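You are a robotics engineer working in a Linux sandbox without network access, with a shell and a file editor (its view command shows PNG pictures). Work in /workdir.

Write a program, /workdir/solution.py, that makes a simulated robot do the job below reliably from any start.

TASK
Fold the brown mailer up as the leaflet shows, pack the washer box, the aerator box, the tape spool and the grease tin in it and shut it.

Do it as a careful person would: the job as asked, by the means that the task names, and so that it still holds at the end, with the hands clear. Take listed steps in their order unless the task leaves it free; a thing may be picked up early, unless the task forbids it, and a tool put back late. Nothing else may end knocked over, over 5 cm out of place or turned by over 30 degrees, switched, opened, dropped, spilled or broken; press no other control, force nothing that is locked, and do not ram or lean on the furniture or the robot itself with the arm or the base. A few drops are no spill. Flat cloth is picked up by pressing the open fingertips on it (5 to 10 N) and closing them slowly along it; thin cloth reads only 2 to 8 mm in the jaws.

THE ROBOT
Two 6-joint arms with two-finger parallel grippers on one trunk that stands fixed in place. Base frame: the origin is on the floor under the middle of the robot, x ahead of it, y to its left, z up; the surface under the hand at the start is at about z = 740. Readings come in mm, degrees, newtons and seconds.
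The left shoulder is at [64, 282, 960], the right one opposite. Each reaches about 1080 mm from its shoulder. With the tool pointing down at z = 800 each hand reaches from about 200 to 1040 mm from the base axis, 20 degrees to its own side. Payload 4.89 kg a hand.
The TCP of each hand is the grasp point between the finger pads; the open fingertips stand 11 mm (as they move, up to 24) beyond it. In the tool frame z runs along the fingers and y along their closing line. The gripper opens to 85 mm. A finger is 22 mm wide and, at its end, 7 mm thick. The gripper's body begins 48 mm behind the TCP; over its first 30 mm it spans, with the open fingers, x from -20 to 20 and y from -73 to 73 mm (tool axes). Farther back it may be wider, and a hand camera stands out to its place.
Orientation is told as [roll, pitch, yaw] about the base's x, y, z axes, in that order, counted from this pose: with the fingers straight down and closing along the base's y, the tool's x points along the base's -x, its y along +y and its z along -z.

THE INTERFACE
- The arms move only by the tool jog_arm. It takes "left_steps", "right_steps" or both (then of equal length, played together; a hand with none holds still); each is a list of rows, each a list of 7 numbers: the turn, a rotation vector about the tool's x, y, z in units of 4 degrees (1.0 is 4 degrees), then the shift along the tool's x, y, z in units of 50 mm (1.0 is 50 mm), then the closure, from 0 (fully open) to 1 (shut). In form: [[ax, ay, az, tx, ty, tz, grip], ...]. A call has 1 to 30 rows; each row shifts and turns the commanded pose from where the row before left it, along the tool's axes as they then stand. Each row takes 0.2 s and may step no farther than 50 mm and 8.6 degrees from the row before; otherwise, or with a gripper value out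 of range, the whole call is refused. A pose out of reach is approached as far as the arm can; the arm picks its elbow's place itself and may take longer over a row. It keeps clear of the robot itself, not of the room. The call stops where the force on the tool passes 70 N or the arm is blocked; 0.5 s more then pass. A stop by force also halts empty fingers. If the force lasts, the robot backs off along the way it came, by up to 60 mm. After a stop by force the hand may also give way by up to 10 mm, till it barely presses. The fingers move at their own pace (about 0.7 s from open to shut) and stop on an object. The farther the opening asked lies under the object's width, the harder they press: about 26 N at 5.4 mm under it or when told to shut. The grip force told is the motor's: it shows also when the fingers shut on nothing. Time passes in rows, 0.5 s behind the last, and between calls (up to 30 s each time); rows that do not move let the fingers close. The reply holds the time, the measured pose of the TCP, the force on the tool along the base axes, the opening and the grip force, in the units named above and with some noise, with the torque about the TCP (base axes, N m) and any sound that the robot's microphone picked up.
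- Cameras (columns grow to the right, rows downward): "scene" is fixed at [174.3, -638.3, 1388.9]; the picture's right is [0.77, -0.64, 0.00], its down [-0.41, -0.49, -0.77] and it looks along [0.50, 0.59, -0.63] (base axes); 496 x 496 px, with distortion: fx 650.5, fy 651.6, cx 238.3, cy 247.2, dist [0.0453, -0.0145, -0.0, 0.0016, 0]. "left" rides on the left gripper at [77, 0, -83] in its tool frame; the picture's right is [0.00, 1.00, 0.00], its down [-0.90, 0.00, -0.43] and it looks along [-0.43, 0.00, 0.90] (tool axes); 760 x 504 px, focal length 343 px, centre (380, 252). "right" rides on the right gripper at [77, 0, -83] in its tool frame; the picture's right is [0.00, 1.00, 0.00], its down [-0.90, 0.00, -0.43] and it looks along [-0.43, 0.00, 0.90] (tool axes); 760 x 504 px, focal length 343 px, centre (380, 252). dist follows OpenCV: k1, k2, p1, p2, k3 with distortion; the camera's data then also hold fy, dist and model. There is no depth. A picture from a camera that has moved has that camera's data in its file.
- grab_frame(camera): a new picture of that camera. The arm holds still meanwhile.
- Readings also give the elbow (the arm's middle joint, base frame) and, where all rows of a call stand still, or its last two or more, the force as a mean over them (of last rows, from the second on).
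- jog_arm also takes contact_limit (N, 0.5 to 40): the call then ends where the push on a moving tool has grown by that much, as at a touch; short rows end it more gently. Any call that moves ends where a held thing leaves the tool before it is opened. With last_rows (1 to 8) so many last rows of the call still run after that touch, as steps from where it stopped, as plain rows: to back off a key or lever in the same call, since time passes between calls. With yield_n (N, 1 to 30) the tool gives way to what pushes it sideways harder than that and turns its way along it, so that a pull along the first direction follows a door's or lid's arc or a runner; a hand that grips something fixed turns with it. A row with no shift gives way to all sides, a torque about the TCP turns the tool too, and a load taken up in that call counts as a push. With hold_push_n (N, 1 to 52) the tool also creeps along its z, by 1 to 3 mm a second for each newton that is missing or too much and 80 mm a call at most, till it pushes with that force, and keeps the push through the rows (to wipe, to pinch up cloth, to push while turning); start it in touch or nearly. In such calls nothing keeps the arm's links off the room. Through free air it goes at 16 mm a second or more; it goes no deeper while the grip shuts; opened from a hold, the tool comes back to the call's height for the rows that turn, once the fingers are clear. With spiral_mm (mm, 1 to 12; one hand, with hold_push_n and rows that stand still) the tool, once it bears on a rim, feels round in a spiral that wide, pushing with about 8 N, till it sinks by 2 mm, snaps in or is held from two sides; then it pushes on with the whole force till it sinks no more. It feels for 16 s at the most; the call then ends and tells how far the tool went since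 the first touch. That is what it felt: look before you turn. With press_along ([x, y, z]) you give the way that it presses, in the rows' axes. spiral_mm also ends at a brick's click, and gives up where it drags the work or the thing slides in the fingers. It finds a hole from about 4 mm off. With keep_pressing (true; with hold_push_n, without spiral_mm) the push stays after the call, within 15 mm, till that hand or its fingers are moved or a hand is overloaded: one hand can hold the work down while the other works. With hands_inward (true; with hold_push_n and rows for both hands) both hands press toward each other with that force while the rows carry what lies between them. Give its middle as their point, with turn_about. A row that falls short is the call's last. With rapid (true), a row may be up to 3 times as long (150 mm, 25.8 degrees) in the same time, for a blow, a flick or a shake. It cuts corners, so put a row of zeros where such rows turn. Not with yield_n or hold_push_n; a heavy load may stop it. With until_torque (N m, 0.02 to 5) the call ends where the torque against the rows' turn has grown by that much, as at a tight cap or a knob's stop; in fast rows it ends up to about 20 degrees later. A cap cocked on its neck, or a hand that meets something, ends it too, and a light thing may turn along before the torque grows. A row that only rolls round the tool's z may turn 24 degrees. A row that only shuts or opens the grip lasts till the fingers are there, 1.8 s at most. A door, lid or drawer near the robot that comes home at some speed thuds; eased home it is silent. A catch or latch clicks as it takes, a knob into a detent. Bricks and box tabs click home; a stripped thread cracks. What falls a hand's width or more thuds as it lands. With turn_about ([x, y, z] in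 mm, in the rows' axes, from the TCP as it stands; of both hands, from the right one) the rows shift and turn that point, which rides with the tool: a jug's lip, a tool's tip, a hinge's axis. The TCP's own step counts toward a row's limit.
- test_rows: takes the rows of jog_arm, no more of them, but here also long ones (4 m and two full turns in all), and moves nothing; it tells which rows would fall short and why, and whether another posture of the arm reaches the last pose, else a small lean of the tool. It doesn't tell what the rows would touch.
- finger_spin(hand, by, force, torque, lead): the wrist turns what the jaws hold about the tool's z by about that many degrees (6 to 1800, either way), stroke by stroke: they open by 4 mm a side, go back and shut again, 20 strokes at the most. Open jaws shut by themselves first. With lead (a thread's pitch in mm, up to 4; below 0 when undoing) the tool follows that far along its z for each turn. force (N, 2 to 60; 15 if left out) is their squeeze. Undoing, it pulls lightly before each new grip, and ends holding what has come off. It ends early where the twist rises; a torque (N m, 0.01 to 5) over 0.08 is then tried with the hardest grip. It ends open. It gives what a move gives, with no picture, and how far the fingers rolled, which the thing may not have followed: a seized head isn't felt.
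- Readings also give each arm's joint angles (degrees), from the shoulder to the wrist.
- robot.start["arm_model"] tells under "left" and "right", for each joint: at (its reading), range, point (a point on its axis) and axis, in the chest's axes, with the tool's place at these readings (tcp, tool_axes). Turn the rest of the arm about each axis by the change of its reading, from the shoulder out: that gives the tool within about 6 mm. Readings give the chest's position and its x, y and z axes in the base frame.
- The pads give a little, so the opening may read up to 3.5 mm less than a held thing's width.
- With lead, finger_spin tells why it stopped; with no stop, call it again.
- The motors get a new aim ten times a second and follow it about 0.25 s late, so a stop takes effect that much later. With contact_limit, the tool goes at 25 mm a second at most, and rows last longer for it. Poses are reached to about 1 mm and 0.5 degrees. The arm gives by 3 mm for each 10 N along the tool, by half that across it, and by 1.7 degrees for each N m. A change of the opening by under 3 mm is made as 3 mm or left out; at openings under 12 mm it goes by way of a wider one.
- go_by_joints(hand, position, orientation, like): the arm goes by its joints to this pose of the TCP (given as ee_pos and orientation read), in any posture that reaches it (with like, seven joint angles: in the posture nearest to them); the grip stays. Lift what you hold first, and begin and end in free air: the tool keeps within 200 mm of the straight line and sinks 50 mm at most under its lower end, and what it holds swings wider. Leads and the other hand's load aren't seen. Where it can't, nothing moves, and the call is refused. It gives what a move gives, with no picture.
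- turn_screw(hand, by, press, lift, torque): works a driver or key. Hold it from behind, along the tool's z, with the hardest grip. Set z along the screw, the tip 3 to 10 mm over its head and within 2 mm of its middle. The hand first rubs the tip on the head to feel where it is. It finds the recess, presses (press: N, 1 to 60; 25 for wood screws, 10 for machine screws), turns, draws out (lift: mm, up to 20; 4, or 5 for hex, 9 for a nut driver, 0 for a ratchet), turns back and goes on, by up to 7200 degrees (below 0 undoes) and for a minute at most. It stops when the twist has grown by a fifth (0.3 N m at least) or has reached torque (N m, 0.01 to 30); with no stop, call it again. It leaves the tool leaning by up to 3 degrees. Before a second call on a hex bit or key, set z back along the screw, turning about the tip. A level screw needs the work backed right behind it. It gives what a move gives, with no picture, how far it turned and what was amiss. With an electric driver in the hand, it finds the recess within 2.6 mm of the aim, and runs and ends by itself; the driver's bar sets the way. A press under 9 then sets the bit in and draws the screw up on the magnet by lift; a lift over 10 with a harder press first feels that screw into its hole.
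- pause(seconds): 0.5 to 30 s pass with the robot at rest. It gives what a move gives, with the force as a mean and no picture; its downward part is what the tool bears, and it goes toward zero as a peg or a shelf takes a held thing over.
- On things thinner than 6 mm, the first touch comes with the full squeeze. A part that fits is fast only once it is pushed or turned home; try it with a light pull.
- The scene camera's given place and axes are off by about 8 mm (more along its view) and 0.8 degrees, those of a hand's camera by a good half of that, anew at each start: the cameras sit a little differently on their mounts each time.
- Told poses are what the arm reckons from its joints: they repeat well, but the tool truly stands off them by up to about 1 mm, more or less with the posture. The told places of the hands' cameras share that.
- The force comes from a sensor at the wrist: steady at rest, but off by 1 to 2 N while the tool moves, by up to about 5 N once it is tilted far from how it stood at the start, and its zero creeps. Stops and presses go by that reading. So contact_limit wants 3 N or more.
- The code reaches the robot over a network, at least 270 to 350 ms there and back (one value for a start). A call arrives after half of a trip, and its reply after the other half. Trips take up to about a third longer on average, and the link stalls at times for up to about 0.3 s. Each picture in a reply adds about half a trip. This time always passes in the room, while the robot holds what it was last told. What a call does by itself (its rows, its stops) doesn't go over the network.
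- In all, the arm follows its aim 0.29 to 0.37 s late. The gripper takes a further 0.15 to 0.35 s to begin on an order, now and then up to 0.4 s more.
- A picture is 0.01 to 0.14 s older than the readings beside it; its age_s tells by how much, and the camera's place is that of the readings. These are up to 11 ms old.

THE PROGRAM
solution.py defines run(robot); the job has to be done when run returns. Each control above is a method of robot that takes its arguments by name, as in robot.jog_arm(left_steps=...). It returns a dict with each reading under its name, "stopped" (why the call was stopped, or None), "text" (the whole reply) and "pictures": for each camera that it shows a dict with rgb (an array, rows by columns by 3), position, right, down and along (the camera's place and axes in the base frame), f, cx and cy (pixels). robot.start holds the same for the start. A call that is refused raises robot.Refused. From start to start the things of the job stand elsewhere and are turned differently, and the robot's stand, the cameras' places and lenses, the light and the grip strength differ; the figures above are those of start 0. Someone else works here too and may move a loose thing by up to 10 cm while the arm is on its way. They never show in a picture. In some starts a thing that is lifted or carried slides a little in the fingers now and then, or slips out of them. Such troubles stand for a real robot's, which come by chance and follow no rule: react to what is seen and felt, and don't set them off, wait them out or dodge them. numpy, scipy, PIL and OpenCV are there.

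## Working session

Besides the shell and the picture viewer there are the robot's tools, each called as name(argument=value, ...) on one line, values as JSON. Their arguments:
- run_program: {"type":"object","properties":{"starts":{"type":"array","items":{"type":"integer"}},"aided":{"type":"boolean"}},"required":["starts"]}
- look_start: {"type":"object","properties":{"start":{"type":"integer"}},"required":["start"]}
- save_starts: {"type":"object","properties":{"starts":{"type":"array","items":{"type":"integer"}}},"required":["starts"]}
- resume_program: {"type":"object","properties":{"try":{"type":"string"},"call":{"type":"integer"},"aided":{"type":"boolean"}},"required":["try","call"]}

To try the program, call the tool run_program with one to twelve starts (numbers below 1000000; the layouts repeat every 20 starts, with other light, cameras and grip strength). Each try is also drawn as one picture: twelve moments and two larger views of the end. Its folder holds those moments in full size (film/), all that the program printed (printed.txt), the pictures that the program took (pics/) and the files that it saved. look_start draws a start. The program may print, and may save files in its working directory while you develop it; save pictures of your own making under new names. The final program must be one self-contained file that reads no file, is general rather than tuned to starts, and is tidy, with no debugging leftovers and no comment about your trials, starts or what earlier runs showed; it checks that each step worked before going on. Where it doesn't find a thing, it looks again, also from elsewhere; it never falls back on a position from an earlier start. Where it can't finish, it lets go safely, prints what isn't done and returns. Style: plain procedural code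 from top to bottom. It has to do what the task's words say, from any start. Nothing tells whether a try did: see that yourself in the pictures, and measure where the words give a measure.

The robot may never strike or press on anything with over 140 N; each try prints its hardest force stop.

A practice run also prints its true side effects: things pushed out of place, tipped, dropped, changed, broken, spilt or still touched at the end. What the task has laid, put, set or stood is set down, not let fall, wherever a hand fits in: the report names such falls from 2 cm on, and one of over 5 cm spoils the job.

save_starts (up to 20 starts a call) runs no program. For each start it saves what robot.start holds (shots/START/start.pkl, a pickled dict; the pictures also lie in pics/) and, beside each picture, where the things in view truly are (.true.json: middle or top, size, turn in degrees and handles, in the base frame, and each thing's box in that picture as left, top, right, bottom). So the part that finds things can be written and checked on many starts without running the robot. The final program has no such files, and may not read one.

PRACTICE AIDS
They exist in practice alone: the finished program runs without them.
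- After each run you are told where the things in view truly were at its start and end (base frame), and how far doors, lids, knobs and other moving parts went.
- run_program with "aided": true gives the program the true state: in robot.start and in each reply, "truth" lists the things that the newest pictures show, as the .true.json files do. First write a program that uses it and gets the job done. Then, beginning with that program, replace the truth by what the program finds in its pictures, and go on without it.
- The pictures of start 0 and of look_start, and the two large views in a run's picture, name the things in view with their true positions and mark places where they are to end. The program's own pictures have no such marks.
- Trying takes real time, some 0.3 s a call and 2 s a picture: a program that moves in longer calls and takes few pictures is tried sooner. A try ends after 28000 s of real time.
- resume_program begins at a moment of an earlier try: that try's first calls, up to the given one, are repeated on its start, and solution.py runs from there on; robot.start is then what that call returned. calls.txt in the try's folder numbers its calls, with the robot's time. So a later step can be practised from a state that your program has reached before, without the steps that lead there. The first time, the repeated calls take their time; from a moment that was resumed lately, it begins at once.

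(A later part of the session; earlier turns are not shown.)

View /workdir/v/scenes.png

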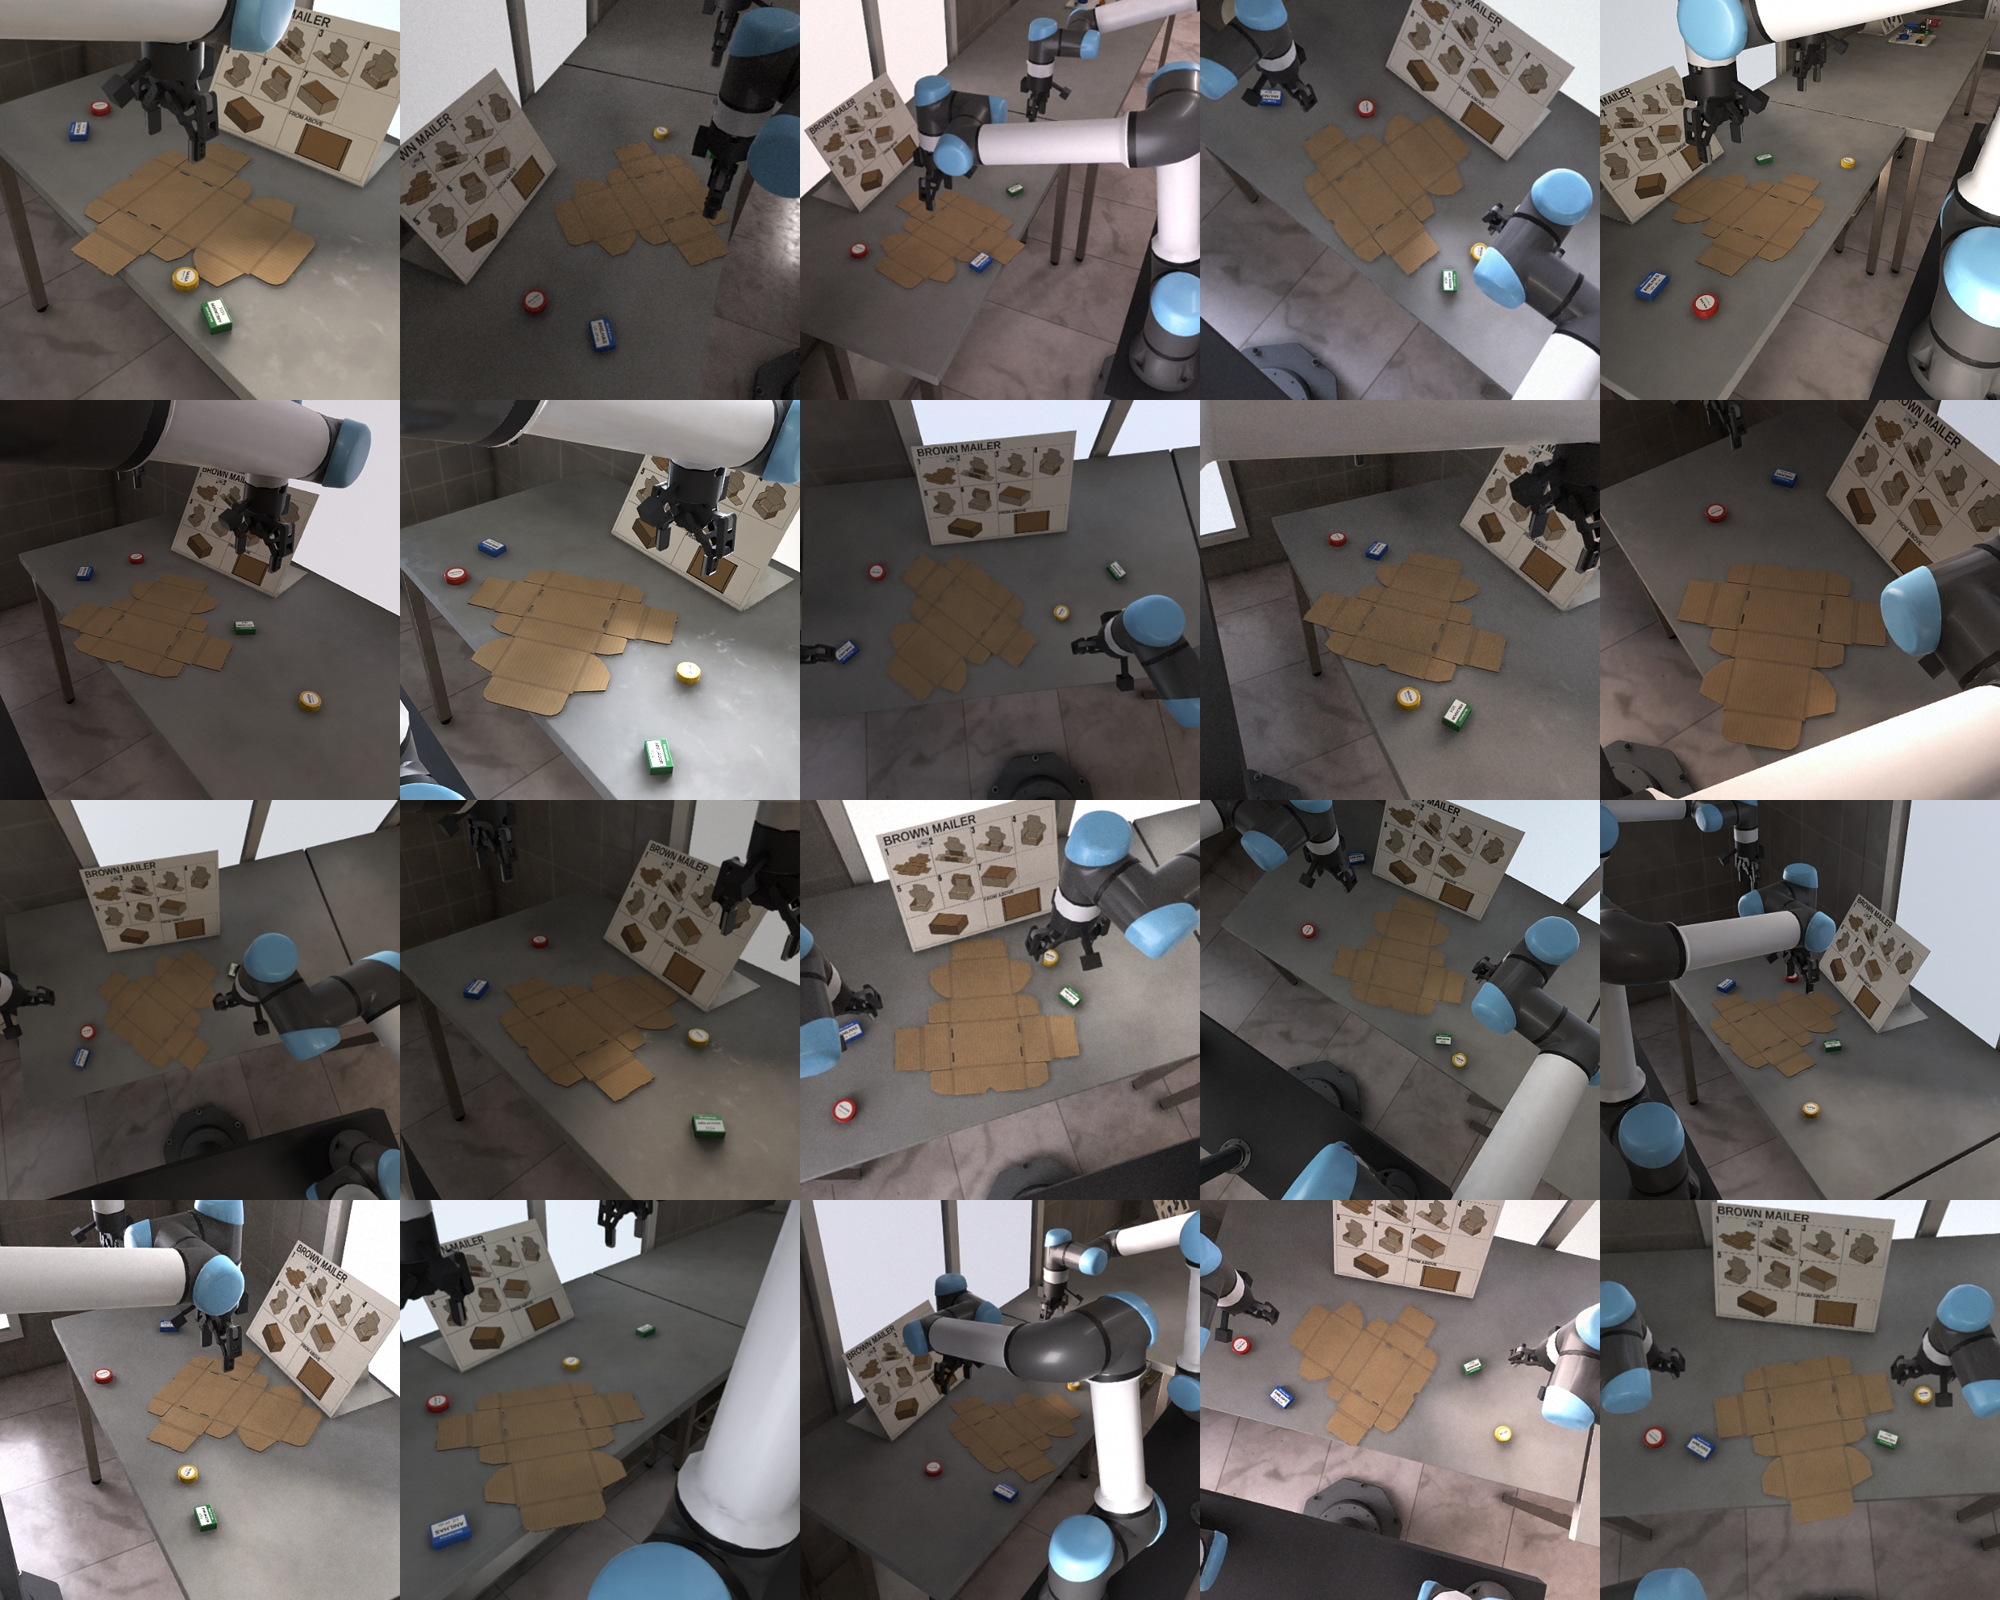

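```bash
cd /workdir && python3 -c "import mujoco; print(mujoco.__version__)"; python3 -m pip list 2>/dev/null | head -40; python3 -c "
import json
for s in [12,19,14]:
    th={}
    for c in ['scene','right','left']:
        for t in json.load(open(f'shots/{s}/pics/000_{c}.true.json'))['things']: th[t['name']]=t
    print(s)
    for n,t in th.items(): print('  ',{k:v for k,v in t.items() if k!='box'})
"
```

```text
3.10.0
12
   {'name': 'brown mailer', 'centre': [504.0, 53.0, 741.0], 'size': [176.0, 113.0, 3.0], 'yaw': -102.0, 'tilt': 0, 'foot_top_z': [740.0, 743.0]}
   {'name': 'washer box', 'centre': [623.0, 362.0, 749.0], 'size': [58.0, 40.0, 18.0], 'yaw': -78.0, 'tilt': 0, 'foot_top_z': [740.0, 758.0]}
   {'name': 'brown mailer inside', 'top': [508.0, 52.0, 743.0], 'size': [132.0, 86.0], 'yaw': -102.0}
   {'name': 'aerator box', 'centre': [555.0, -181.0, 749.0], 'size': [50.0, 34.0, 18.0], 'yaw': -151.0, 'tilt': 0, 'foot_top_z': [740.0, 758.0]}
   {'name': 'tape spool', 'centre': [444.0, 403.0, 748.0], 'size': [50.0, 50.0, 17.0], 'yaw': -138.0, 'tilt': 0, 'foot_top_z': [740.0, 757.0]}
   {'name': 'grease tin', 'centre': [673.0, -170.0, 748.0], 'size': [42.0, 42.0, 17.0], 'yaw': -132.0, 'tilt': 0, 'foot_top_z': [740.0, 757.0]}
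   {'name': 'brown mailer left inner wall', 'centre': [544.0, 238.0, 741.0], 'handles': [[549.0, 261.0, 741.0]], 'moves': 'turns', 'axis': [0.98, -0.21, 0.0], 'pivot': [537.0, 208.0, 741.0], 'now': 0.0, 'shut_open': [90.0, 0.0]}
   {'name': 'brown mailer left wall top', 'centre': [537.0, 205.0, 741.0], 'moves': 'turns', 'axis': [0.98, -0.21, 0.0], 'pivot': [536.0, 201.0, 741.0], 'now': 0.0, 'shut_open': [90.0, 0.0]}
   {'name': 'brown mailer left outer wall', 'centre': [529.0, 171.0, 741.0], 'moves': 'turns', 'axis': [0.98, -0.21, 0.0], 'pivot': [523.0, 140.0, 741.0], 'now': -0.0, 'shut_open': [90.0, 0.0]}
   {'name': 'brown mailer right back ear', 'centre': [566.0, -72.0, 741.0], 'handles': [[558.0, -91.0, 741.0]], 'moves': 'turns', 'axis': [-0.98, 0.21, 0.0], 'pivot': [573.0, -48.0, 741.0], 'now': 0.0, 'shut_open': [90.0, 0.0]}
   {'name': 'brown mailer left front ear', 'centre': [442.0, 179.0, 741.0], 'handles': [[450.0, 197.0, 741.0]], 'moves': 'turns', 'axis': [0.98, -0.21, 0.0], 'pivot': [435.0, 155.0, 741.0], 'now': -0.0, 'shut_open': [90.0, 0.0]}
   {'name': 'brown mailer right wall top', 'centre': [472.0, -98.0, 741.0], 'moves': 'turns', 'axis': [-0.98, 0.21, 0.0], 'pivot': [472.0, -95.0, 741.0], 'now': 0.0, 'shut_open': [90.0, 0.0]}
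   {'name': 'brown mailer right outer wall', 'centre': [479.0, -64.0, 741.0], 'moves': 'turns', 'axis': [-0.98, 0.21, 0.0], 'pivot': [486.0, -33.0, 741.0], 'now': -0.0, 'shut_open': [90.0, 0.0]}
   {'name': 'brown mailer right inner wall', 'centre': [464.0, -132.0, 741.0], 'handles': [[460.0, -154.0, 741.0]], 'moves': 'turns', 'axis': [-0.98, 0.21, 0.0], 'pivot': [471.0, -101.0, 741.0], 'now': 0.0, 'shut_open': [90.0, 0.0]}
   {'name': 'brown mailer left back ear', 'centre': [612.0, 143.0, 741.0], 'handles': [[612.0, 162.0, 741.0]], 'moves': 'turns', 'axis': [0.98, -0.21, 0.0], 'pivot': [609.0, 118.0, 741.0], 'now': 0.0, 'shut_open': [90.0, 0.0]}
   {'name': 'brown mailer right lid wing', 'centre': [654.0, -81.0, 741.0], 'handles': [[660.0, -106.0, 741.0]], 'moves': 'turns', 'axis': [-0.98, 0.21, 0.0], 'pivot': [657.0, -58.0, 741.0], 'now': 0.0, 'shut_open': [90.0, 0.0]}
19
   {'name': 'brown mailer', 'centre': [674.0, 83.0, 741.0], 'size': [176.0, 113.0, 3.0], 'yaw': 96.0, 'tilt': 0, 'foot_top_z': [740.0, 743.0]}
   {'name': 'washer box', 'centre': [577.0, 338.0, 749.0], 'size': [58.0, 40.0, 18.0], 'yaw': -124.0, 'tilt': 0, 'foot_top_z': [740.0, 758.0]}
   {'name': 'brown mailer inside', 'top': [670.0, 82.0, 743.0], 'size': [132.0, 86.0], 'yaw': 96.0}
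   {'name': 'aerator box', 'centre': [570.0, -112.0, 749.0], 'size': [50.0, 34.0, 18.0], 'yaw': 66.0, 'tilt': 0, 'foot_top_z': [740.0, 758.0]}
   {'name': 'tape spool', 'centre': [607.0, 450.0, 748.0], 'size': [50.0, 50.0, 17.0], 'yaw': 45.0, 'tilt': 0, 'foot_top_z': [740.0, 757.0]}
   {'name': 'grease tin', 'centre': [678.0, -216.0, 748.0], 'size': [42.0, 42.0, 17.0], 'yaw': -86.0, 'tilt': 0, 'foot_top_z': [740.0, 757.0]}
   {'name': 'brown mailer left inner wall', 'centre': [695.0, -105.0, 741.0], 'handles': [[698.0, -128.0, 741.0]], 'moves': 'turns', 'axis': [-0.99, -0.11, 0.0], 'pivot': [692.0, -74.0, 741.0], 'now': 0.0, 'shut_open': [90.0, 0.0]}
   {'name': 'brown mailer right inner wall', 'centre': [653.0, 271.0, 741.0], 'handles': [[650.0, 294.0, 741.0]], 'moves': 'turns', 'axis': [0.99, 0.11, 0.0], 'pivot': [656.0, 240.0, 741.0], 'now': 0.0, 'shut_open': [90.0, 0.0]}
   {'name': 'brown mailer left wall top', 'centre': [692.0, -71.0, 741.0], 'moves': 'turns', 'axis': [-0.99, -0.11, 0.0], 'pivot': [691.0, -67.0, 741.0], 'now': 0.0, 'shut_open': [90.0, 0.0]}
   {'name': 'brown mailer left back ear', 'centre': [600.0, -36.0, 741.0], 'handles': [[606.0, -55.0, 741.0]], 'moves': 'turns', 'axis': [-0.99, -0.11, 0.0], 'pivot': [595.0, -11.0, 741.0], 'now': 0.0, 'shut_open': [90.0, 0.0]}
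   {'name': 'brown mailer left outer wall', 'centre': [688.0, -36.0, 741.0], 'moves': 'turns', 'axis': [-0.99, -0.11, 0.0], 'pivot': [684.0, -5.0, 741.0], 'now': -0.0, 'shut_open': [90.0, 0.0]}
   {'name': 'brown mailer right wall top', 'centre': [657.0, 237.0, 741.0], 'moves': 'turns', 'axis': [0.99, 0.11, 0.0], 'pivot': [657.0, 233.0, 741.0], 'now': 0.0, 'shut_open': [90.0, 0.0]}
   {'name': 'brown mailer left lid wing', 'centre': [512.0, -36.0, 741.0], 'handles': [[503.0, -60.0, 741.0]], 'moves': 'turns', 'axis': [-0.99, -0.11, 0.0], 'pivot': [511.0, -13.0, 741.0], 'now': 0.0, 'shut_open': [90.0, 0.0]}
   {'name': 'brown mailer right outer wall', 'centre': [661.0, 202.0, 741.0], 'moves': 'turns', 'axis': [0.99, 0.11, 0.0], 'pivot': [664.0, 171.0, 741.0], 'now': -0.0, 'shut_open': [90.0, 0.0]}
   {'name': 'brown mailer right front ear', 'centre': [748.0, 202.0, 741.0], 'handles': [[742.0, 221.0, 741.0]], 'moves': 'turns', 'axis': [0.99, 0.11, 0.0], 'pivot': [753.0, 177.0, 741.0], 'now': -0.0, 'shut_open': [90.0, 0.0]}
   {'name': 'brown mailer left front ear', 'centre': [773.0, -17.0, 741.0], 'handles': [[771.0, -36.0, 741.0]], 'moves': 'turns', 'axis': [-0.99, -0.11, 0.0], 'pivot': [772.0, 9.0, 741.0], 'now': -0.0, 'shut_open': [90.0, 0.0]}
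14
   {'name': 'brown mailer', 'centre': [521.0, 36.0, 741.0], 'size': [176.0, 113.0, 3.0], 'yaw': -84.0, 'tilt': 0, 'foot_top_z': [740.0, 743.0]}
   {'name': 'washer box', 'centre': [528.0, 307.0, 749.0], 'size': [58.0, 40.0, 18.0], 'yaw': -152.0, 'tilt': 0, 'foot_top_z': [740.0, 758.0]}
   {'name': 'brown mailer inside', 'top': [525.0, 37.0, 743.0], 'size': [132.0, 86.0], 'yaw': -84.0}
   {'name': 'aerator box', 'centre': [674.0, -140.0, 749.0], 'size': [50.0, 34.0, 18.0], 'yaw': -18.0, 'tilt': 0, 'foot_top_z': [740.0, 758.0]}
   {'name': 'tape spool', 'centre': [753.0, 242.0, 748.0], 'size': [50.0, 50.0, 17.0], 'yaw': -133.0, 'tilt': 0, 'foot_top_z': [740.0, 757.0]}
   {'name': 'grease tin', 'centre': [483.0, -329.0, 748.0], 'size': [42.0, 42.0, 17.0], 'yaw': -41.0, 'tilt': 0, 'foot_top_z': [740.0, 757.0]}
   {'name': 'brown mailer right inner wall', 'centre': [541.0, -152.0, 741.0], 'handles': [[544.0, -175.0, 741.0]], 'moves': 'turns', 'axis': [-0.99, -0.11, 0.0], 'pivot': [538.0, -121.0, 741.0], 'now': 0.0, 'shut_open': [90.0, 0.0]}
   {'name': 'brown mailer right wall top', 'centre': [537.0, -118.0, 741.0], 'moves': 'turns', 'axis': [-0.99, -0.11, 0.0], 'pivot': [537.0, -114.0, 741.0], 'now': 0.0, 'shut_open': [90.0, 0.0]}
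   {'name': 'brown mailer right outer wall', 'centre': [534.0, -83.0, 741.0], 'moves': 'turns', 'axis': [-0.99, -0.11, 0.0], 'pivot': [530.0, -52.0, 741.0], 'now': -0.0, 'shut_open': [90.0, 0.0]}
   {'name': 'brown mailer right front ear', 'centre': [446.0, -82.0, 741.0], 'handles': [[452.0, -101.0, 741.0]], 'moves': 'turns', 'axis': [-0.99, -0.11, 0.0], 'pivot': [441.0, -58.0, 741.0], 'now': -0.0, 'shut_open': [90.0, 0.0]}
   {'name': 'brown mailer right back ear', 'centre': [619.0, -64.0, 741.0], 'handles': [[617.0, -83.0, 741.0]], 'moves': 'turns', 'axis': [-0.99, -0.11, 0.0], 'pivot': [618.0, -39.0, 741.0], 'now': 0.0, 'shut_open': [90.0, 0.0]}
   {'name': 'brown mailer right lid wing', 'centre': [705.0, -45.0, 741.0], 'handles': [[719.0, -66.0, 741.0]], 'moves': 'turns', 'axis': [-0.99, -0.11, 0.0], 'pivot': [701.0, -22.0, 741.0], 'now': 0.0, 'shut_open': [90.0, 0.0]}
   {'name': 'brown mailer front wall', 'centre': [433.0, 27.0, 741.0], 'moves': 'turns', 'axis': [-0.11, 0.99, 0.0], 'pivot': [464.0, 30.0, 741.0], 'now': 0.0, 'shut_open': [90.0, 0.0]}
   {'name': 'brown mailer left lid wing', 'centre': [683.0, 155.0, 741.0], 'handles': [[692.0, 179.0, 741.0]], 'moves': 'turns', 'axis': [0.99, 0.11, 0.0], 'pivot': [684.0, 132.0, 741.0], 'now': 0.0, 'shut_open': [90.0, 0.0]}
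   {'name': 'brown mailer left inner wall', 'centre': [500.0, 224.0, 741.0], 'handles': [[498.0, 247.0, 741.0]], 'moves': 'turns', 'axis': [0.99, 0.11, 0.0], 'pivot': [503.0, 193.0, 741.0], 'now': 0.0, 'shut_open': [90.0, 0.0]}
   {'name': 'brown mailer back wall', 'centre': [608.0, 46.0, 741.0], 'moves': 'turns', 'axis': [0.11, -0.99, 0.0], 'pivot': [577.0, 42.0, 741.0], 'now': -0.0, 'shut_open': [90.0, 0.0]}
```

look_start(start=12)

```text
time: 0.0
left_ee_pos: [547.7, 308.2, 988.9]
left_orientation: [0.0, 0.0, -0.1]
left_ft_force: [0.0, 0.0, 0.0]
left_ft_torque: [0.0, 0.0, 0.0]
left_opening: 85.2
left_finger_force: 0.2
left_joint angles: [-2.6, 2.9, 0.0, 110.1, 113.0, 90.0, -2.7]
left_elbow: [81.9, 414.1, 1384.0]
right_ee_pos: [549.6, -110.0, 1032.8]
right_orientation: [0.0, 0.0, 0.0]
right_ft_force: [0.0, 0.0, 0.0]
right_ft_torque: [0.0, 0.0, 0.0]
right_opening: 85.2
right_finger_force: 0.0
right_joint angles: [19.0, 11.6, 0.0, 93.4, 105.0, 90.0, 19.0]
right_elbow: [137.8, -385.9, 1375.9]
chest position: [-0.1, -0.1, 960.1]
chest axes: [[1.0, 0.0, 0.0], [0.0, 1.0, 0.0], [0.0, 0.0, 1.0]]
pictures: runs/002_start12/pics/000_scene.png, runs/002_start12/pics/000_right.png, runs/002_start12/pics/000_left.png
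```

```bash
cd /workdir && cat > lib0.py <<'EOF'
import numpy as np, cv2, pickle, time
from scipy.spatial.transform import Rotation as Rot
R0 = np.diag([-1.0, 1.0, -1.0])
S = {}
def unit(v):
    v = np.asarray(v, float); return v / np.linalg.norm(v)
def rot(axis, deg):
    return Rot.from_rotvec(unit(axis) * np.radians(deg)).as_matrix()
def ori_to_R(o):
    return Rot.from_euler('xyz', o, degrees=True).as_matrix() @ R0
def R_to_ori(R):
    return Rot.from_matrix(R @ R0.T).as_euler('xyz', degrees=True)
def init(robot):
    S['robot'] = robot; S['last'] = robot.start
    S['cmd'] = {h: pose(h) for h in ('left', 'right')}
    S['grip'] = {h: 1 - min(robot.start[h + '_opening'], 85) / 85 for h in ('left', 'right')}
def pose(h):
    r = S['last']; return np.array(r[h + '_ee_pos'], float), ori_to_R(r[h + '_orientation'])
def rows_to(p0, R0_, p1, R1, g, n):
    w = Rot.from_matrix(R0_.T @ R1).as_rotvec() / n
    rows = []; R = R0_
    for i in range(n):
        rows.append(list(np.degrees(w) / 4) + list(R.T @ (p1 - p0) / n / 50) + [g])
        R = R @ Rot.from_rotvec(w).as_matrix()
    return [[float(x) for x in r] for r in rows]
def nrows(p0, Ra, p1, Rb, step=40, turn=8):
    a = np.degrees(Rot.from_matrix(Ra.T @ Rb).magnitude())
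    return int(max(1, np.ceil(np.linalg.norm(p1 - p0) / step), np.ceil(a / turn)))
def move(h, p, R, g=None, step=40, turn=8, **kw):
    p = np.array(p, float)
    if g is not None: S['grip'][h] = g
    p0, Ra = pose(h)
    rows = rows_to(p0, Ra, p, R, S['grip'][h], nrows(p0, Ra, p, R, step, turn))
    for i in range(0, len(rows), 30):
        r = S['robot'].jog_arm(**{h + '_steps': rows[i:i + 30]}, **kw); S['last'] = r
        if r['stopped']: print('stopped', r['stopped']); break
    return r
def grab(cam, name=None):
    r = S['robot'].grab_frame(camera=cam)
    return r['pictures'][cam]
EOF
cat > e1.py <<'EOF'
def run(robot):
    init(robot)
    r = move('right', [500, -330, 1030], R0)
    print(r['text']); print(r.keys(), r['pictures'].keys())
    r=robot.grab_frame(camera='scene'); print(r['text'], r.keys())
    # leaflet
    for p, pitch in [([720, 60, 900], -45), ([800,60,900], -45), ([850,-40,950],-45), ([850,160,950],-45),([850,60,950],-45),([830,60,850],-45)]:
        r = move('left', p, rot([0, 1, 0], pitch) @ R0)
        print(r['text']); grab('left')
    for p, pitch in [([560, 50, 980], 25.5), ([500,50,850], 25.5), ([480,200,830],25.5), ([480,-100,830],25.5), ([660,30,850],25.5), ([660,130,810],25.5), ([660,-60,810],25.5),([440,130,800],25.5),([440,-20,800],25.5)]:
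        r = move('left', p, rot([0, 1, 0], pitch) @ R0)
        print(r['text']); grab('left')
    grab('scene')
EOF
cat lib0.py e1.py > solution.py; python3 - <<'EOF'
import pickle,numpy as np
from PIL import Image
d=pickle.load(open('/workdir/shots/12/start.pkl','rb'))
Image.fromarray(np.hstack([d['pictures']['left']['rgb'],d['pictures']['right']['rgb']])).save('/workdir/v/a.png')
EOF
```

```text
(no output)
```

View /workdir/v/a.png

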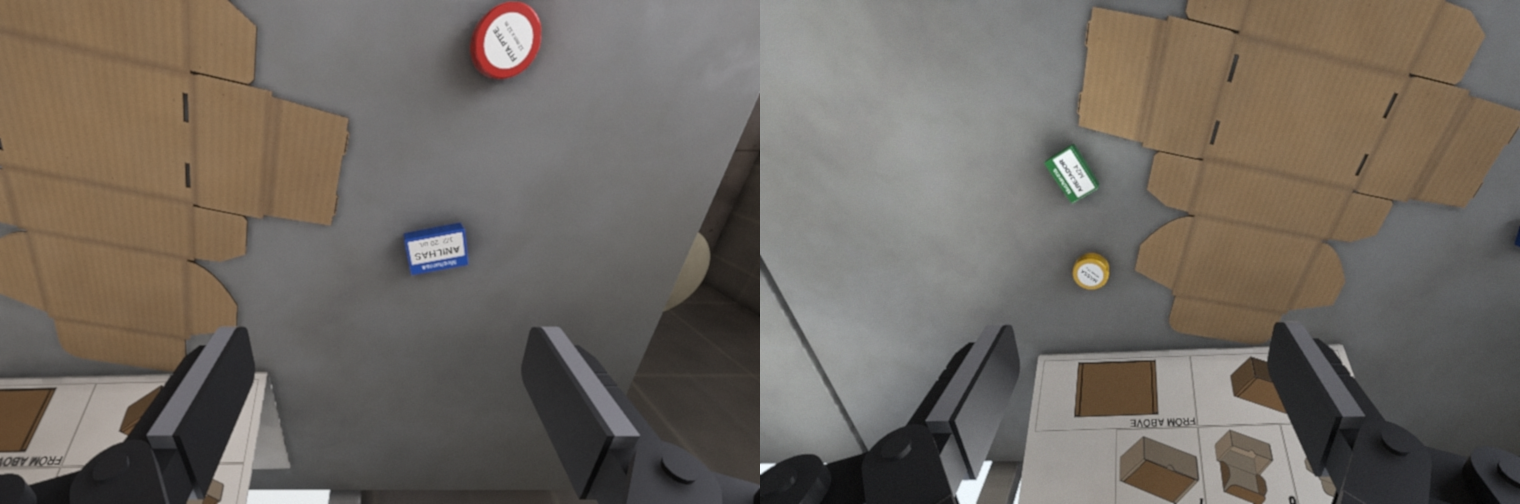

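```bash
cd /workdir && cat > e1.py <<'EOF'
def run(robot):
    init(robot)
    r = move('right', [500, -330, 1030], R0)
    print(r['text']); print(r.keys(), r['pictures'].keys())
    r=robot.grab_frame(camera='scene'); print(r['text'], r.keys())
    # leaflet
    for p, pitch in [([700, 60, 900], -40), ([780,60,900], -40), ([830,-80,930],-40), ([830,120,930],-40),([830,20,930],-40),([800,20,850],-40)]:
        r = move('left', p, rot([0, 1, 0], pitch) @ R0)
        print(r['text']); grab('left')
    for p, pitch in [([560, 50, 980], 25.5), ([500,50,850], 25.5), ([540,200,810],25.5), ([480,-100,810],25.5), ([660,30,850],25.5), ([660,130,810],25.5), ([660,-60,810],25.5),([460,130,800],25.5),([440,-20,800],25.5)]:
        r = move('left', p, rot([0, 1, 0], pitch) @ R0)
        print(r['text']); grab('left')
    grab('scene')
EOF
cat lib0.py e1.py > solution.py
```

```text
(no output)
```

run_program(starts=[12], aided=true)

```text
start 12: the program ran to its end; ended at 40 s after 33 calls; force stops 0; side effects: none; picture: runs/003_start12/film.png
truly, at the start (base frame, mm): brown mailer middle [504.0, 53.0, 741.0], turned -102.0 degrees; washer box middle [623.0, 362.0, 749.0], turned -78.0 degrees; brown mailer inside top [508.0, 52.0, 743.0], turned -102.0 degrees; aerator box middle [555.0, -181.0, 749.0], turned -151.0 degrees; tape spool middle [444.0, 403.0, 748.0], turned -138.0 degrees; grease tin middle [673.0, -170.0, 748.0], turned -132.0 degrees; brown mailer left inner wall middle [544.0, 238.0, 741.0], turned to 0.0 degrees (shut 90.0, open 0.0); brown mailer left wall top middle [537.0, 205.0, 741.0], turned to 0.0 degrees (shut 90.0, open 0.0); brown mailer left outer wall middle [529.0, 171.0, 741.0], turned to -0.0 degrees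 (shut 90.0, open 0.0); brown mailer right back ear middle [566.0, -72.0, 741.0], turned to 0.0 degrees (shut 90.0, open 0.0); brown mailer left front ear middle [442.0, 179.0, 741.0], turned to -0.0 degrees (shut 90.0, open 0.0); brown mailer right wall top middle [472.0, -98.0, 741.0], turned to 0.0 degrees (shut 90.0, open 0.0); brown mailer right outer wall middle [479.0, -64.0, 741.0], turned to -0.0 degrees (shut 90.0, open 0.0); brown mailer right inner wall middle [464.0, -132.0, 741.0], turned to 0.0 degrees (shut 90.0, open 0.0); brown mailer left back ear middle [612.0, 143.0, 741.0], turned to 0.0 degrees (shut 90.0, open 0.0); brown mailer right lid wing middle [654.0, -81.0, 741.0], turned to 0.0 degrees (shut 90.0, open 0.0)
truly, at the end (base frame, mm): brown mailer middle [504.0, 53.0, 741.0], turned -102.0 degrees; washer box middle [623.0, 362.0, 749.0], turned -78.0 degrees; brown mailer inside top [508.0, 52.0, 743.0], turned -102.0 degrees; aerator box middle [555.0, -181.0, 749.0], turned -151.0 degrees; grease tin middle [673.0, -170.0, 748.0], turned -132.0 degrees; brown mailer right front ear middle [396.0, -36.0, 741.0], turned to -0.0 degrees (shut 90.0, open 0.0); brown mailer right outer wall middle [479.0, -64.0, 741.0], turned to -0.0 degrees (shut 90.0, open 0.0); brown mailer right wall top middle [472.0, -98.0, 741.0], turned to 0.0 degrees (shut 90.0, open 0.0); brown mailer front wall middle [418.0, 72.0, 741.0], turned to 0.0 degrees (shut 90.0, open 0.0); brown mailer right inner wall middle [464.0, -132.0, 741.0], turned to 0.0 degrees (shut 90.0, open 0.0); brown mailer right back ear middle [566.0, -72.0, 741.0], turned to 0.0 degrees (shut 90.0, open 0.0); brown mailer back wall middle [590.0, 35.0, 741.0], turned to -0.0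 degrees (shut 90.0, open 0.0); brown mailer left front ear middle [442.0, 179.0, 741.0], turned to -0.0 degrees (shut 90.0, open 0.0); brown mailer left outer wall middle [529.0, 171.0, 741.0], turned to -0.0 degrees (shut 90.0, open 0.0); brown mailer right lid wing middle [654.0, -81.0, 741.0], turned to 0.0 degrees (shut 90.0, open 0.0); brown mailer left back ear middle [612.0, 143.0, 741.0], turned to 0.0 degrees (shut 90.0, open 0.0)
truly, parts that move: brown mailer left inner wall turns from 90 (shut) to 0 (open) degrees: 0 at the start, 0 to 0 on the way, 0 at the end; brown mailer left wall top turns from 90 (shut) to 0 (open) degrees: 0 at the start, 0 to 0 on the way, 0 at the end; brown mailer left outer wall turns from 90 (shut) to 0 (open) degrees: -0 at the start, -0 to -0 on the way, -0 at the end; brown mailer right back ear turns from 90 (shut) to 0 (open) degrees: 0 at the start, 0 to 0 on the way, 0 at the end; brown mailer left front ear turns from 90 (shut) to 0 (open) degrees: -0 at the start, -0 to -0 on the way, -0 at the end; brown mailer right wall top turns from 90 (shut) to 0 (open) degrees: 0 at the start, 0 to 0 on the way, 0 at the end; brown mailer right outer wall turns from 90 (shut) to 0 (open) degrees: -0 at the start, -0 to -0 on the way, -0 at the end; brown mailer right inner wall turns from 90 (shut) to 0 (open) degrees: 0 at the start, 0 to 0 on the way, 0 at the end
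2.8, 106.4, 90.0, -5.8]
right_elbow: [13.0, -408.0, 1382.0]
left joints allow a turn about the tool's z of: [180.0, -160.0]
chest position: [-0.1, 0.0, 960.1]
chest axes: [[1.0, 0.0001, 0.0], [-0.0001, 1.0, -0.0001], [0.0, 0.0001, 1.0]]
time: 33.5
left_ee_pos: [658.6, -60.4, 809.3]
left_orientation: [0.3, 25.5, -0.1]
left_ft_force: [-0.1, 0.1, -1.2]
left_ft_torque: [-0.01, 0.07, -0.02]
left_opening: 85.2
left_finger_force: 0.1
left_joint angles: [25.4, 60.7, 0.0, 44.2, 81.4, 79.6, 23.0]
left_elbow: [391.9, 255.0, 1168.0]
right_ee_pos: [499.7, -330.5, 1029.8]
right_orientation: [0.0, 0.0, 0.0]
right_ft_force: [0.4, 0.3, 0.4]
right_ft_torque: [-0.04, 0.05, 0.0]
right_opening: 85.2
right_finger_force: 0.1
right_joint angles: [-5.8, -6.5, 0.0, 112.8, 106.4, 90.0, -5.8]
right_elbow: [13.0, -408.0, 1382.0]
left joints allow a turn about the tool's z of: [190.0, -150.0]
chest position: [-0.1, -0.2, 960.1]
chest axes: [[1.0, -0.0001, 0.0], [0.0001, 1.0, 0.0001], [0.0, -0.0001, 1.0]]
time: 36.3
left_ee_pos: [459.9, 130.2, 799.7]
left_orientation: [-0.2, 25.4, -0.1]
left_ft_force: [-0.3, -0.6, -1.5]
left_ft_torque: [0.09, 0.09, -0.09]
left_opening: 85.2
left_finger_force: 0.0
left_joint angles: [16.5, 27.6, 0.0, 107.4, 110.5, 82.8, 14.9]
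left_elbow: [246.9, 357.2, 1337.1]
right_ee_pos: [499.9, -329.9, 1029.8]
right_orientation: [0.0, 0.0, 0.0]
right_ft_force: [0.5, 0.1, -0.1]
right_ft_torque: [-0.01, 0.08, 0.0]
right_opening: 85.2
right_finger_force: 0.0
right_joint angles: [-5.8, -6.4, 0.0, 112.8, 106.4, 90.0, -5.8]
right_elbow: [13.0, -408.0, 1382.0]
left joints allow a turn about the tool's z of: [190.0, -160.0]
chest position: [-0.2, 0.0, 960.1]
chest axes: [[1.0, 0.0001, 0.0], [-0.0001, 1.0, -0.0001], [0.0, 0.0001, 1.0]]
time: 38.5
left_ee_pos: [439.6, -20.2, 799.7]
left_orientation: [0.1, 25.5, -0.1]
left_ft_force: [-0.9, 0.2, -1.9]
left_ft_torque: [-0.02, 0.03, -0.02]
left_opening: 85.2
left_finger_force: 0.1
left_joint angles: [30.5, 35.4, 0.0, 94.2, 107.3, 77.5, 27.9]
left_elbow: [269.1, 289.2, 1305.9]
right_ee_pos: [499.9, -330.4, 1029.7]
right_orientation: [0.0, 0.0, 0.0]
right_ft_force: [0.5, 0.0, 0.4]
right_ft_torque: [-0.01, 0.07, 0.0]
right_opening: 85.2
right_finger_force: 0.0
right_joint angles: [-5.8, -6.4, 0.0, 112.8, 106.4, 90.0, -5.8]
right_elbow: [13.0, -408.0, 1382.0]
left joints allow a turn about the tool's z of: [200.0, -140.0]
chest position: [-0.1, -0.2, 960.1]
chest axes: [[1.0, -0.0001, 0.0], [0.0001, 1.0, 0.0001], [0.0, -0.0001, 1.0]]
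```

```bash
cd /workdir; ls runs/003_start12 runs/003_start12/pics runs/003_start12/film; head -70 runs/003_start12/printed.txt; cat runs/003_start12/calls.txt | head
```

```text
runs/003_start12:
calls.txt
film
film.png
pics
printed.txt
solution.py

runs/003_start12/film:
00_0s.png
01_2s.png
02_9s.png
03_9s.png
04_16s.png
05_21s.png
06_26s.png
07_34s.png
08_39s.png
09_39s.png
10_39s.png
11_40s.png

runs/003_start12/pics:
000_left.json
000_left.png
000_right.json
000_right.png
000_scene.json
000_scene.png
002_scene.json
002_scene.png
004_left.json
004_left.png
006_left.json
006_left.png
009_left.json
009_left.png
011_left.json
011_left.png
013_left.json
013_left.png
016_left.json
016_left.png
018_left.json
018_left.png
021_left.json
021_left.png
023_left.json
023_left.png
026_left.json
026_left.png
028_left.json
028_left.png
030_left.json
030_left.png
033_left.json
033_left.png
035_left.json
035_left.png
038_left.json
038_left.png
039_scene.json
039_scene.png
time: 2.1
left_ee_pos: [547.8, 308.1, 988.9]
left_orientation: [0.0, 0.0, -0.1]
left_ft_force: [0.1, 0.1, -0.3]
left_ft_torque: [-0.01, 0.01, 0.0]
left_opening: 85.2
left_finger_force: 0.0
left_joint angles: [-2.6, 2.9, 0.0, 110.1, 113.0, 90.0, -2.7]
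left_elbow: [81.9, 414.1, 1384.0]
right_ee_pos: [499.8, -330.3, 1029.8]
right_orientation: [0.2, -0.1, 0.0]
right_ft_force: [0.1, 0.2, 0.3]
right_ft_torque: [-0.03, 0.03, -0.01]
right_opening: 85.2
right_finger_force: 0.1
right_joint angles: [-5.9, -6.5, 0.0, 112.9, 106.4, 89.8, -5.9]
right_elbow: [13.0, -408.0, 1382.0]
right joints allow a turn about the tool's z of: [180.0, -170.0]
chest position: [-0.1, -0.2, 960.1]
chest axes: [[1.0, -0.0001, 0.0], [0.0001, 1.0, 0.0001], [0.0, -0.0001, 1.0]]
dict_keys(['stopped', 'text', 'time', 'left_ee_pos', 'left_orientation', 'left_ft_force', 'left_ft_torque', 'left_opening', 'left_finger_force', 'left_joint angles', 'left_elbow', 'right_ee_pos', 'right_orientation', 'right_ft_force', 'right_ft_torque', 'right_opening', 'right_finger_force', 'right_joint angles', 'right_elbow', "right joints allow a turn about the tool's z of", 'chest position', 'chest axes', 'truth', 'pictures']) dict_keys([])
taken dict_keys(['stopped', 'text', 'taken', 'truth', 'pictures'])
time: 5.1
left_ee_pos: [698.9, 59.7, 899.9]
left_orientation: [0.1, -39.8, 0.0]
left_ft_force: [-0.7, -1.0, 1.3]
left_ft_torque: [0.13, 0.03, 0.15]
left_opening: 85.2
left_finger_force: 0.1
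left_joint angles: [23.8, 34.4, 0.0, 102.3, 174.0, 105.1, 18.8]
left_elbow: [276.9, 316.0, 1311.0]
right_ee_pos: [499.9, -330.6, 1029.7]
right_orientation: [0.0, 0.0, 0.0]
right_ft_force: [0.7, -0.2, 0.5]
right_ft_torque: [0.03, 0.11, -0.01]
right_opening: 85.2
right_finger_force: 0.0
right_joint angles: [-5.8, -6.5, 0.0, 112.8, 106.4, 90.0, -5.8]
right_elbow: [13.0, -408.0, 1382.0]
left joints allow a turn about the tool's z of: [190.0, -150.0]
chest position: [0.0, -0.2, 960.1]
chest axes: [[1.0, -0.0001, -0.0001], [0.0001, 1.0, 0.0001], [0.0001, -0.0001, 1.0]]
time: 7.1
left_ee_pos: [780.6, 60.6, 900.2]
left_orientation: [0.0, -39.9, 0.0]
left_ft_force: [-1.0, -1.0, 1.4]
left_ft_torque: [0.12, 0.01, 0.15]
left_opening: 85.2
left_finger_force: 0.0
left_joint angles: [20.9, 41.2, 0.0, 89.4, 168.6, 103.3, 16.4]
left_elbow: [319.0, 313.1, 1280.1]
right_ee_pos: [499.9, -330.3, 1029.8]
right_orientation: [0.0, 0.0, 0.0]
right_ft_force: [0.4, -0.3, 0.6]
right_ft_torque: [0.05, 0.06, -0.02]
right_opening: 85.2
right_finger_force: 0.0
right_joint angles: [-5.8, -6.5, 0.0, 112.8, 106.4, 90.0, -5.8]
right_elbow: [13.0, -408.0, 1382.0]
left joints allow a turn about the tool's z of: [190.0, -150.0]
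chest position: [0.0, -0.1, 960.1]
chest axes: [[1.0, 0.0, -0.0001], [0.0, 1.0, 0.0], [0.0001, 0.0, 1.0]]
time: 9.3
left_ee_pos: [830.3, -79.9, 930.8]
left_orientation: [0.0, -40.1, 0.1]
left_ft_force: [-0.4, -0.4, 1.5]
left_ft_torque: [0.06, 0.11, 0.09]
left_opening: 85.2
left_finger_force: 0.0
left_joint angles: [29.4, 53.3, 0.0, 60.3, 149.9, 108.5, 23.4]
1 2.1 s jog_arm
2 2.4 s grab_frame
3 5.1 s jog_arm
4 5.4 s grab_frame
5 7.1 s jog_arm
6 7.4 s grab_frame
7 9.3 s jog_arm
8 9.6 s grab_frame
9 11.7 s jog_arm
10 12.0 s grab_frame
```

View /workdir/runs/003_start12/film.png

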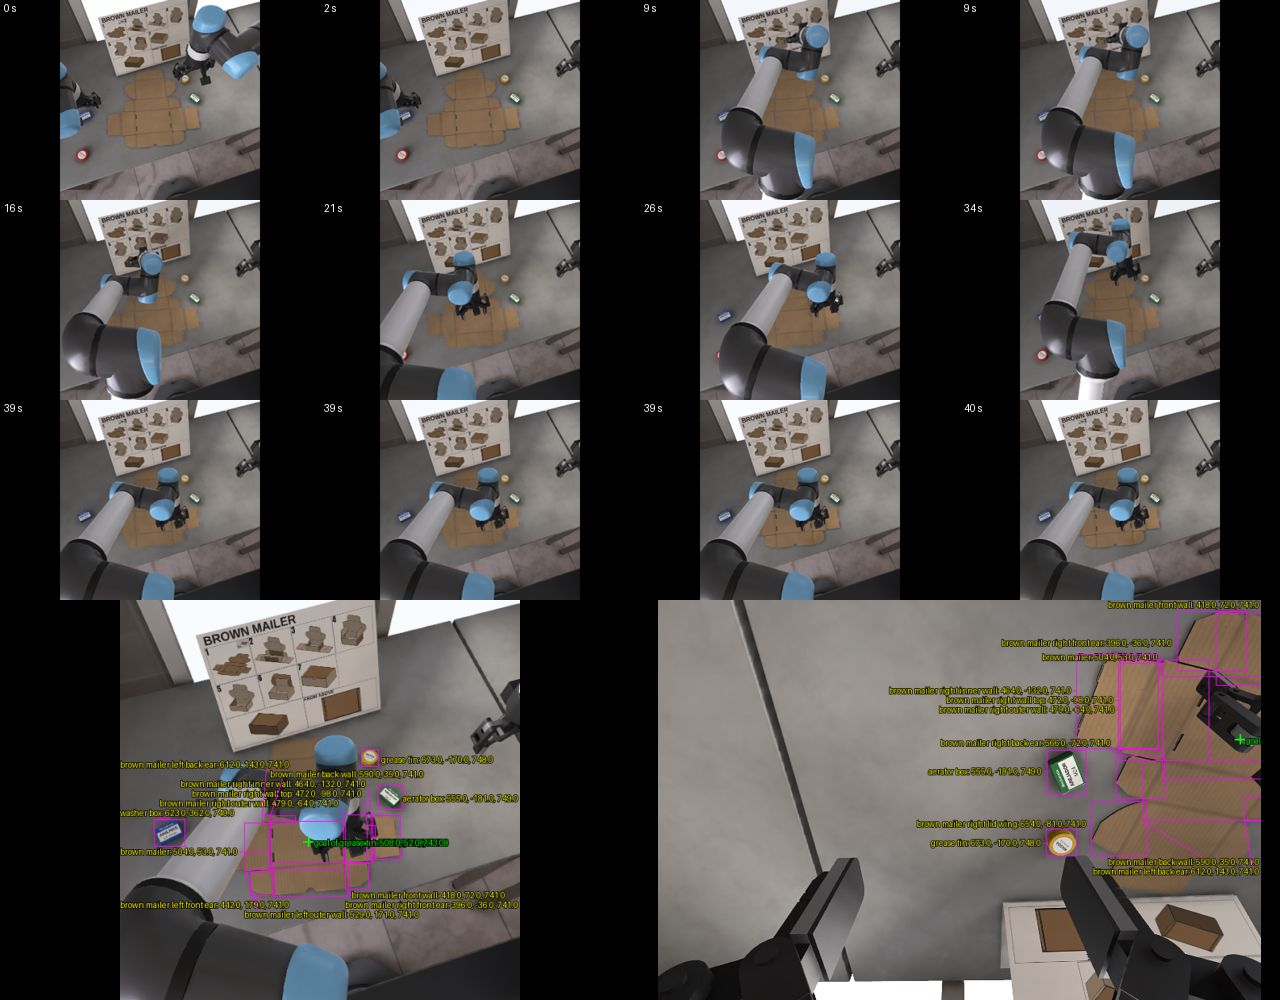

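```bash
cd /workdir && cat > mont.py <<'EOF'
import sys,numpy as np
from PIL import Image, ImageDraw
def mont(files,cols,out,flip=False,scale=1.0,label=True):
    ims=[]
    for f in files:
        im=Image.open(f).convert('RGB')
        if flip: im=im.rotate(180)
        if scale!=1: im=im.resize((int(im.width*scale),int(im.height*scale)),Image.LANCZOS)
        if label: ImageDraw.Draw(im).text((3,3),f.split('/')[-1],fill=(255,255,0))
        ims.append(im)
    w=max(i.width for i in ims);h=max(i.height for i in ims)
    rows=(len(ims)+cols-1)//cols
    M=Image.new('RGB',(w*cols,h*rows))
    for k,im in enumerate(ims): M.paste(im,((k%cols)*w,(k//cols)*h))
    M.save(out)
if __name__=='__main__':
    mont(sys.argv[4:],int(sys.argv[1]),'v/a.png',flip=sys.argv[2]=='f',scale=float(sys.argv[3]))
EOF
python3 mont.py 2 f 1.3 runs/003_start12/pics/{004,006,009,011,013,016}_left.png
```

```text
(no output)
```

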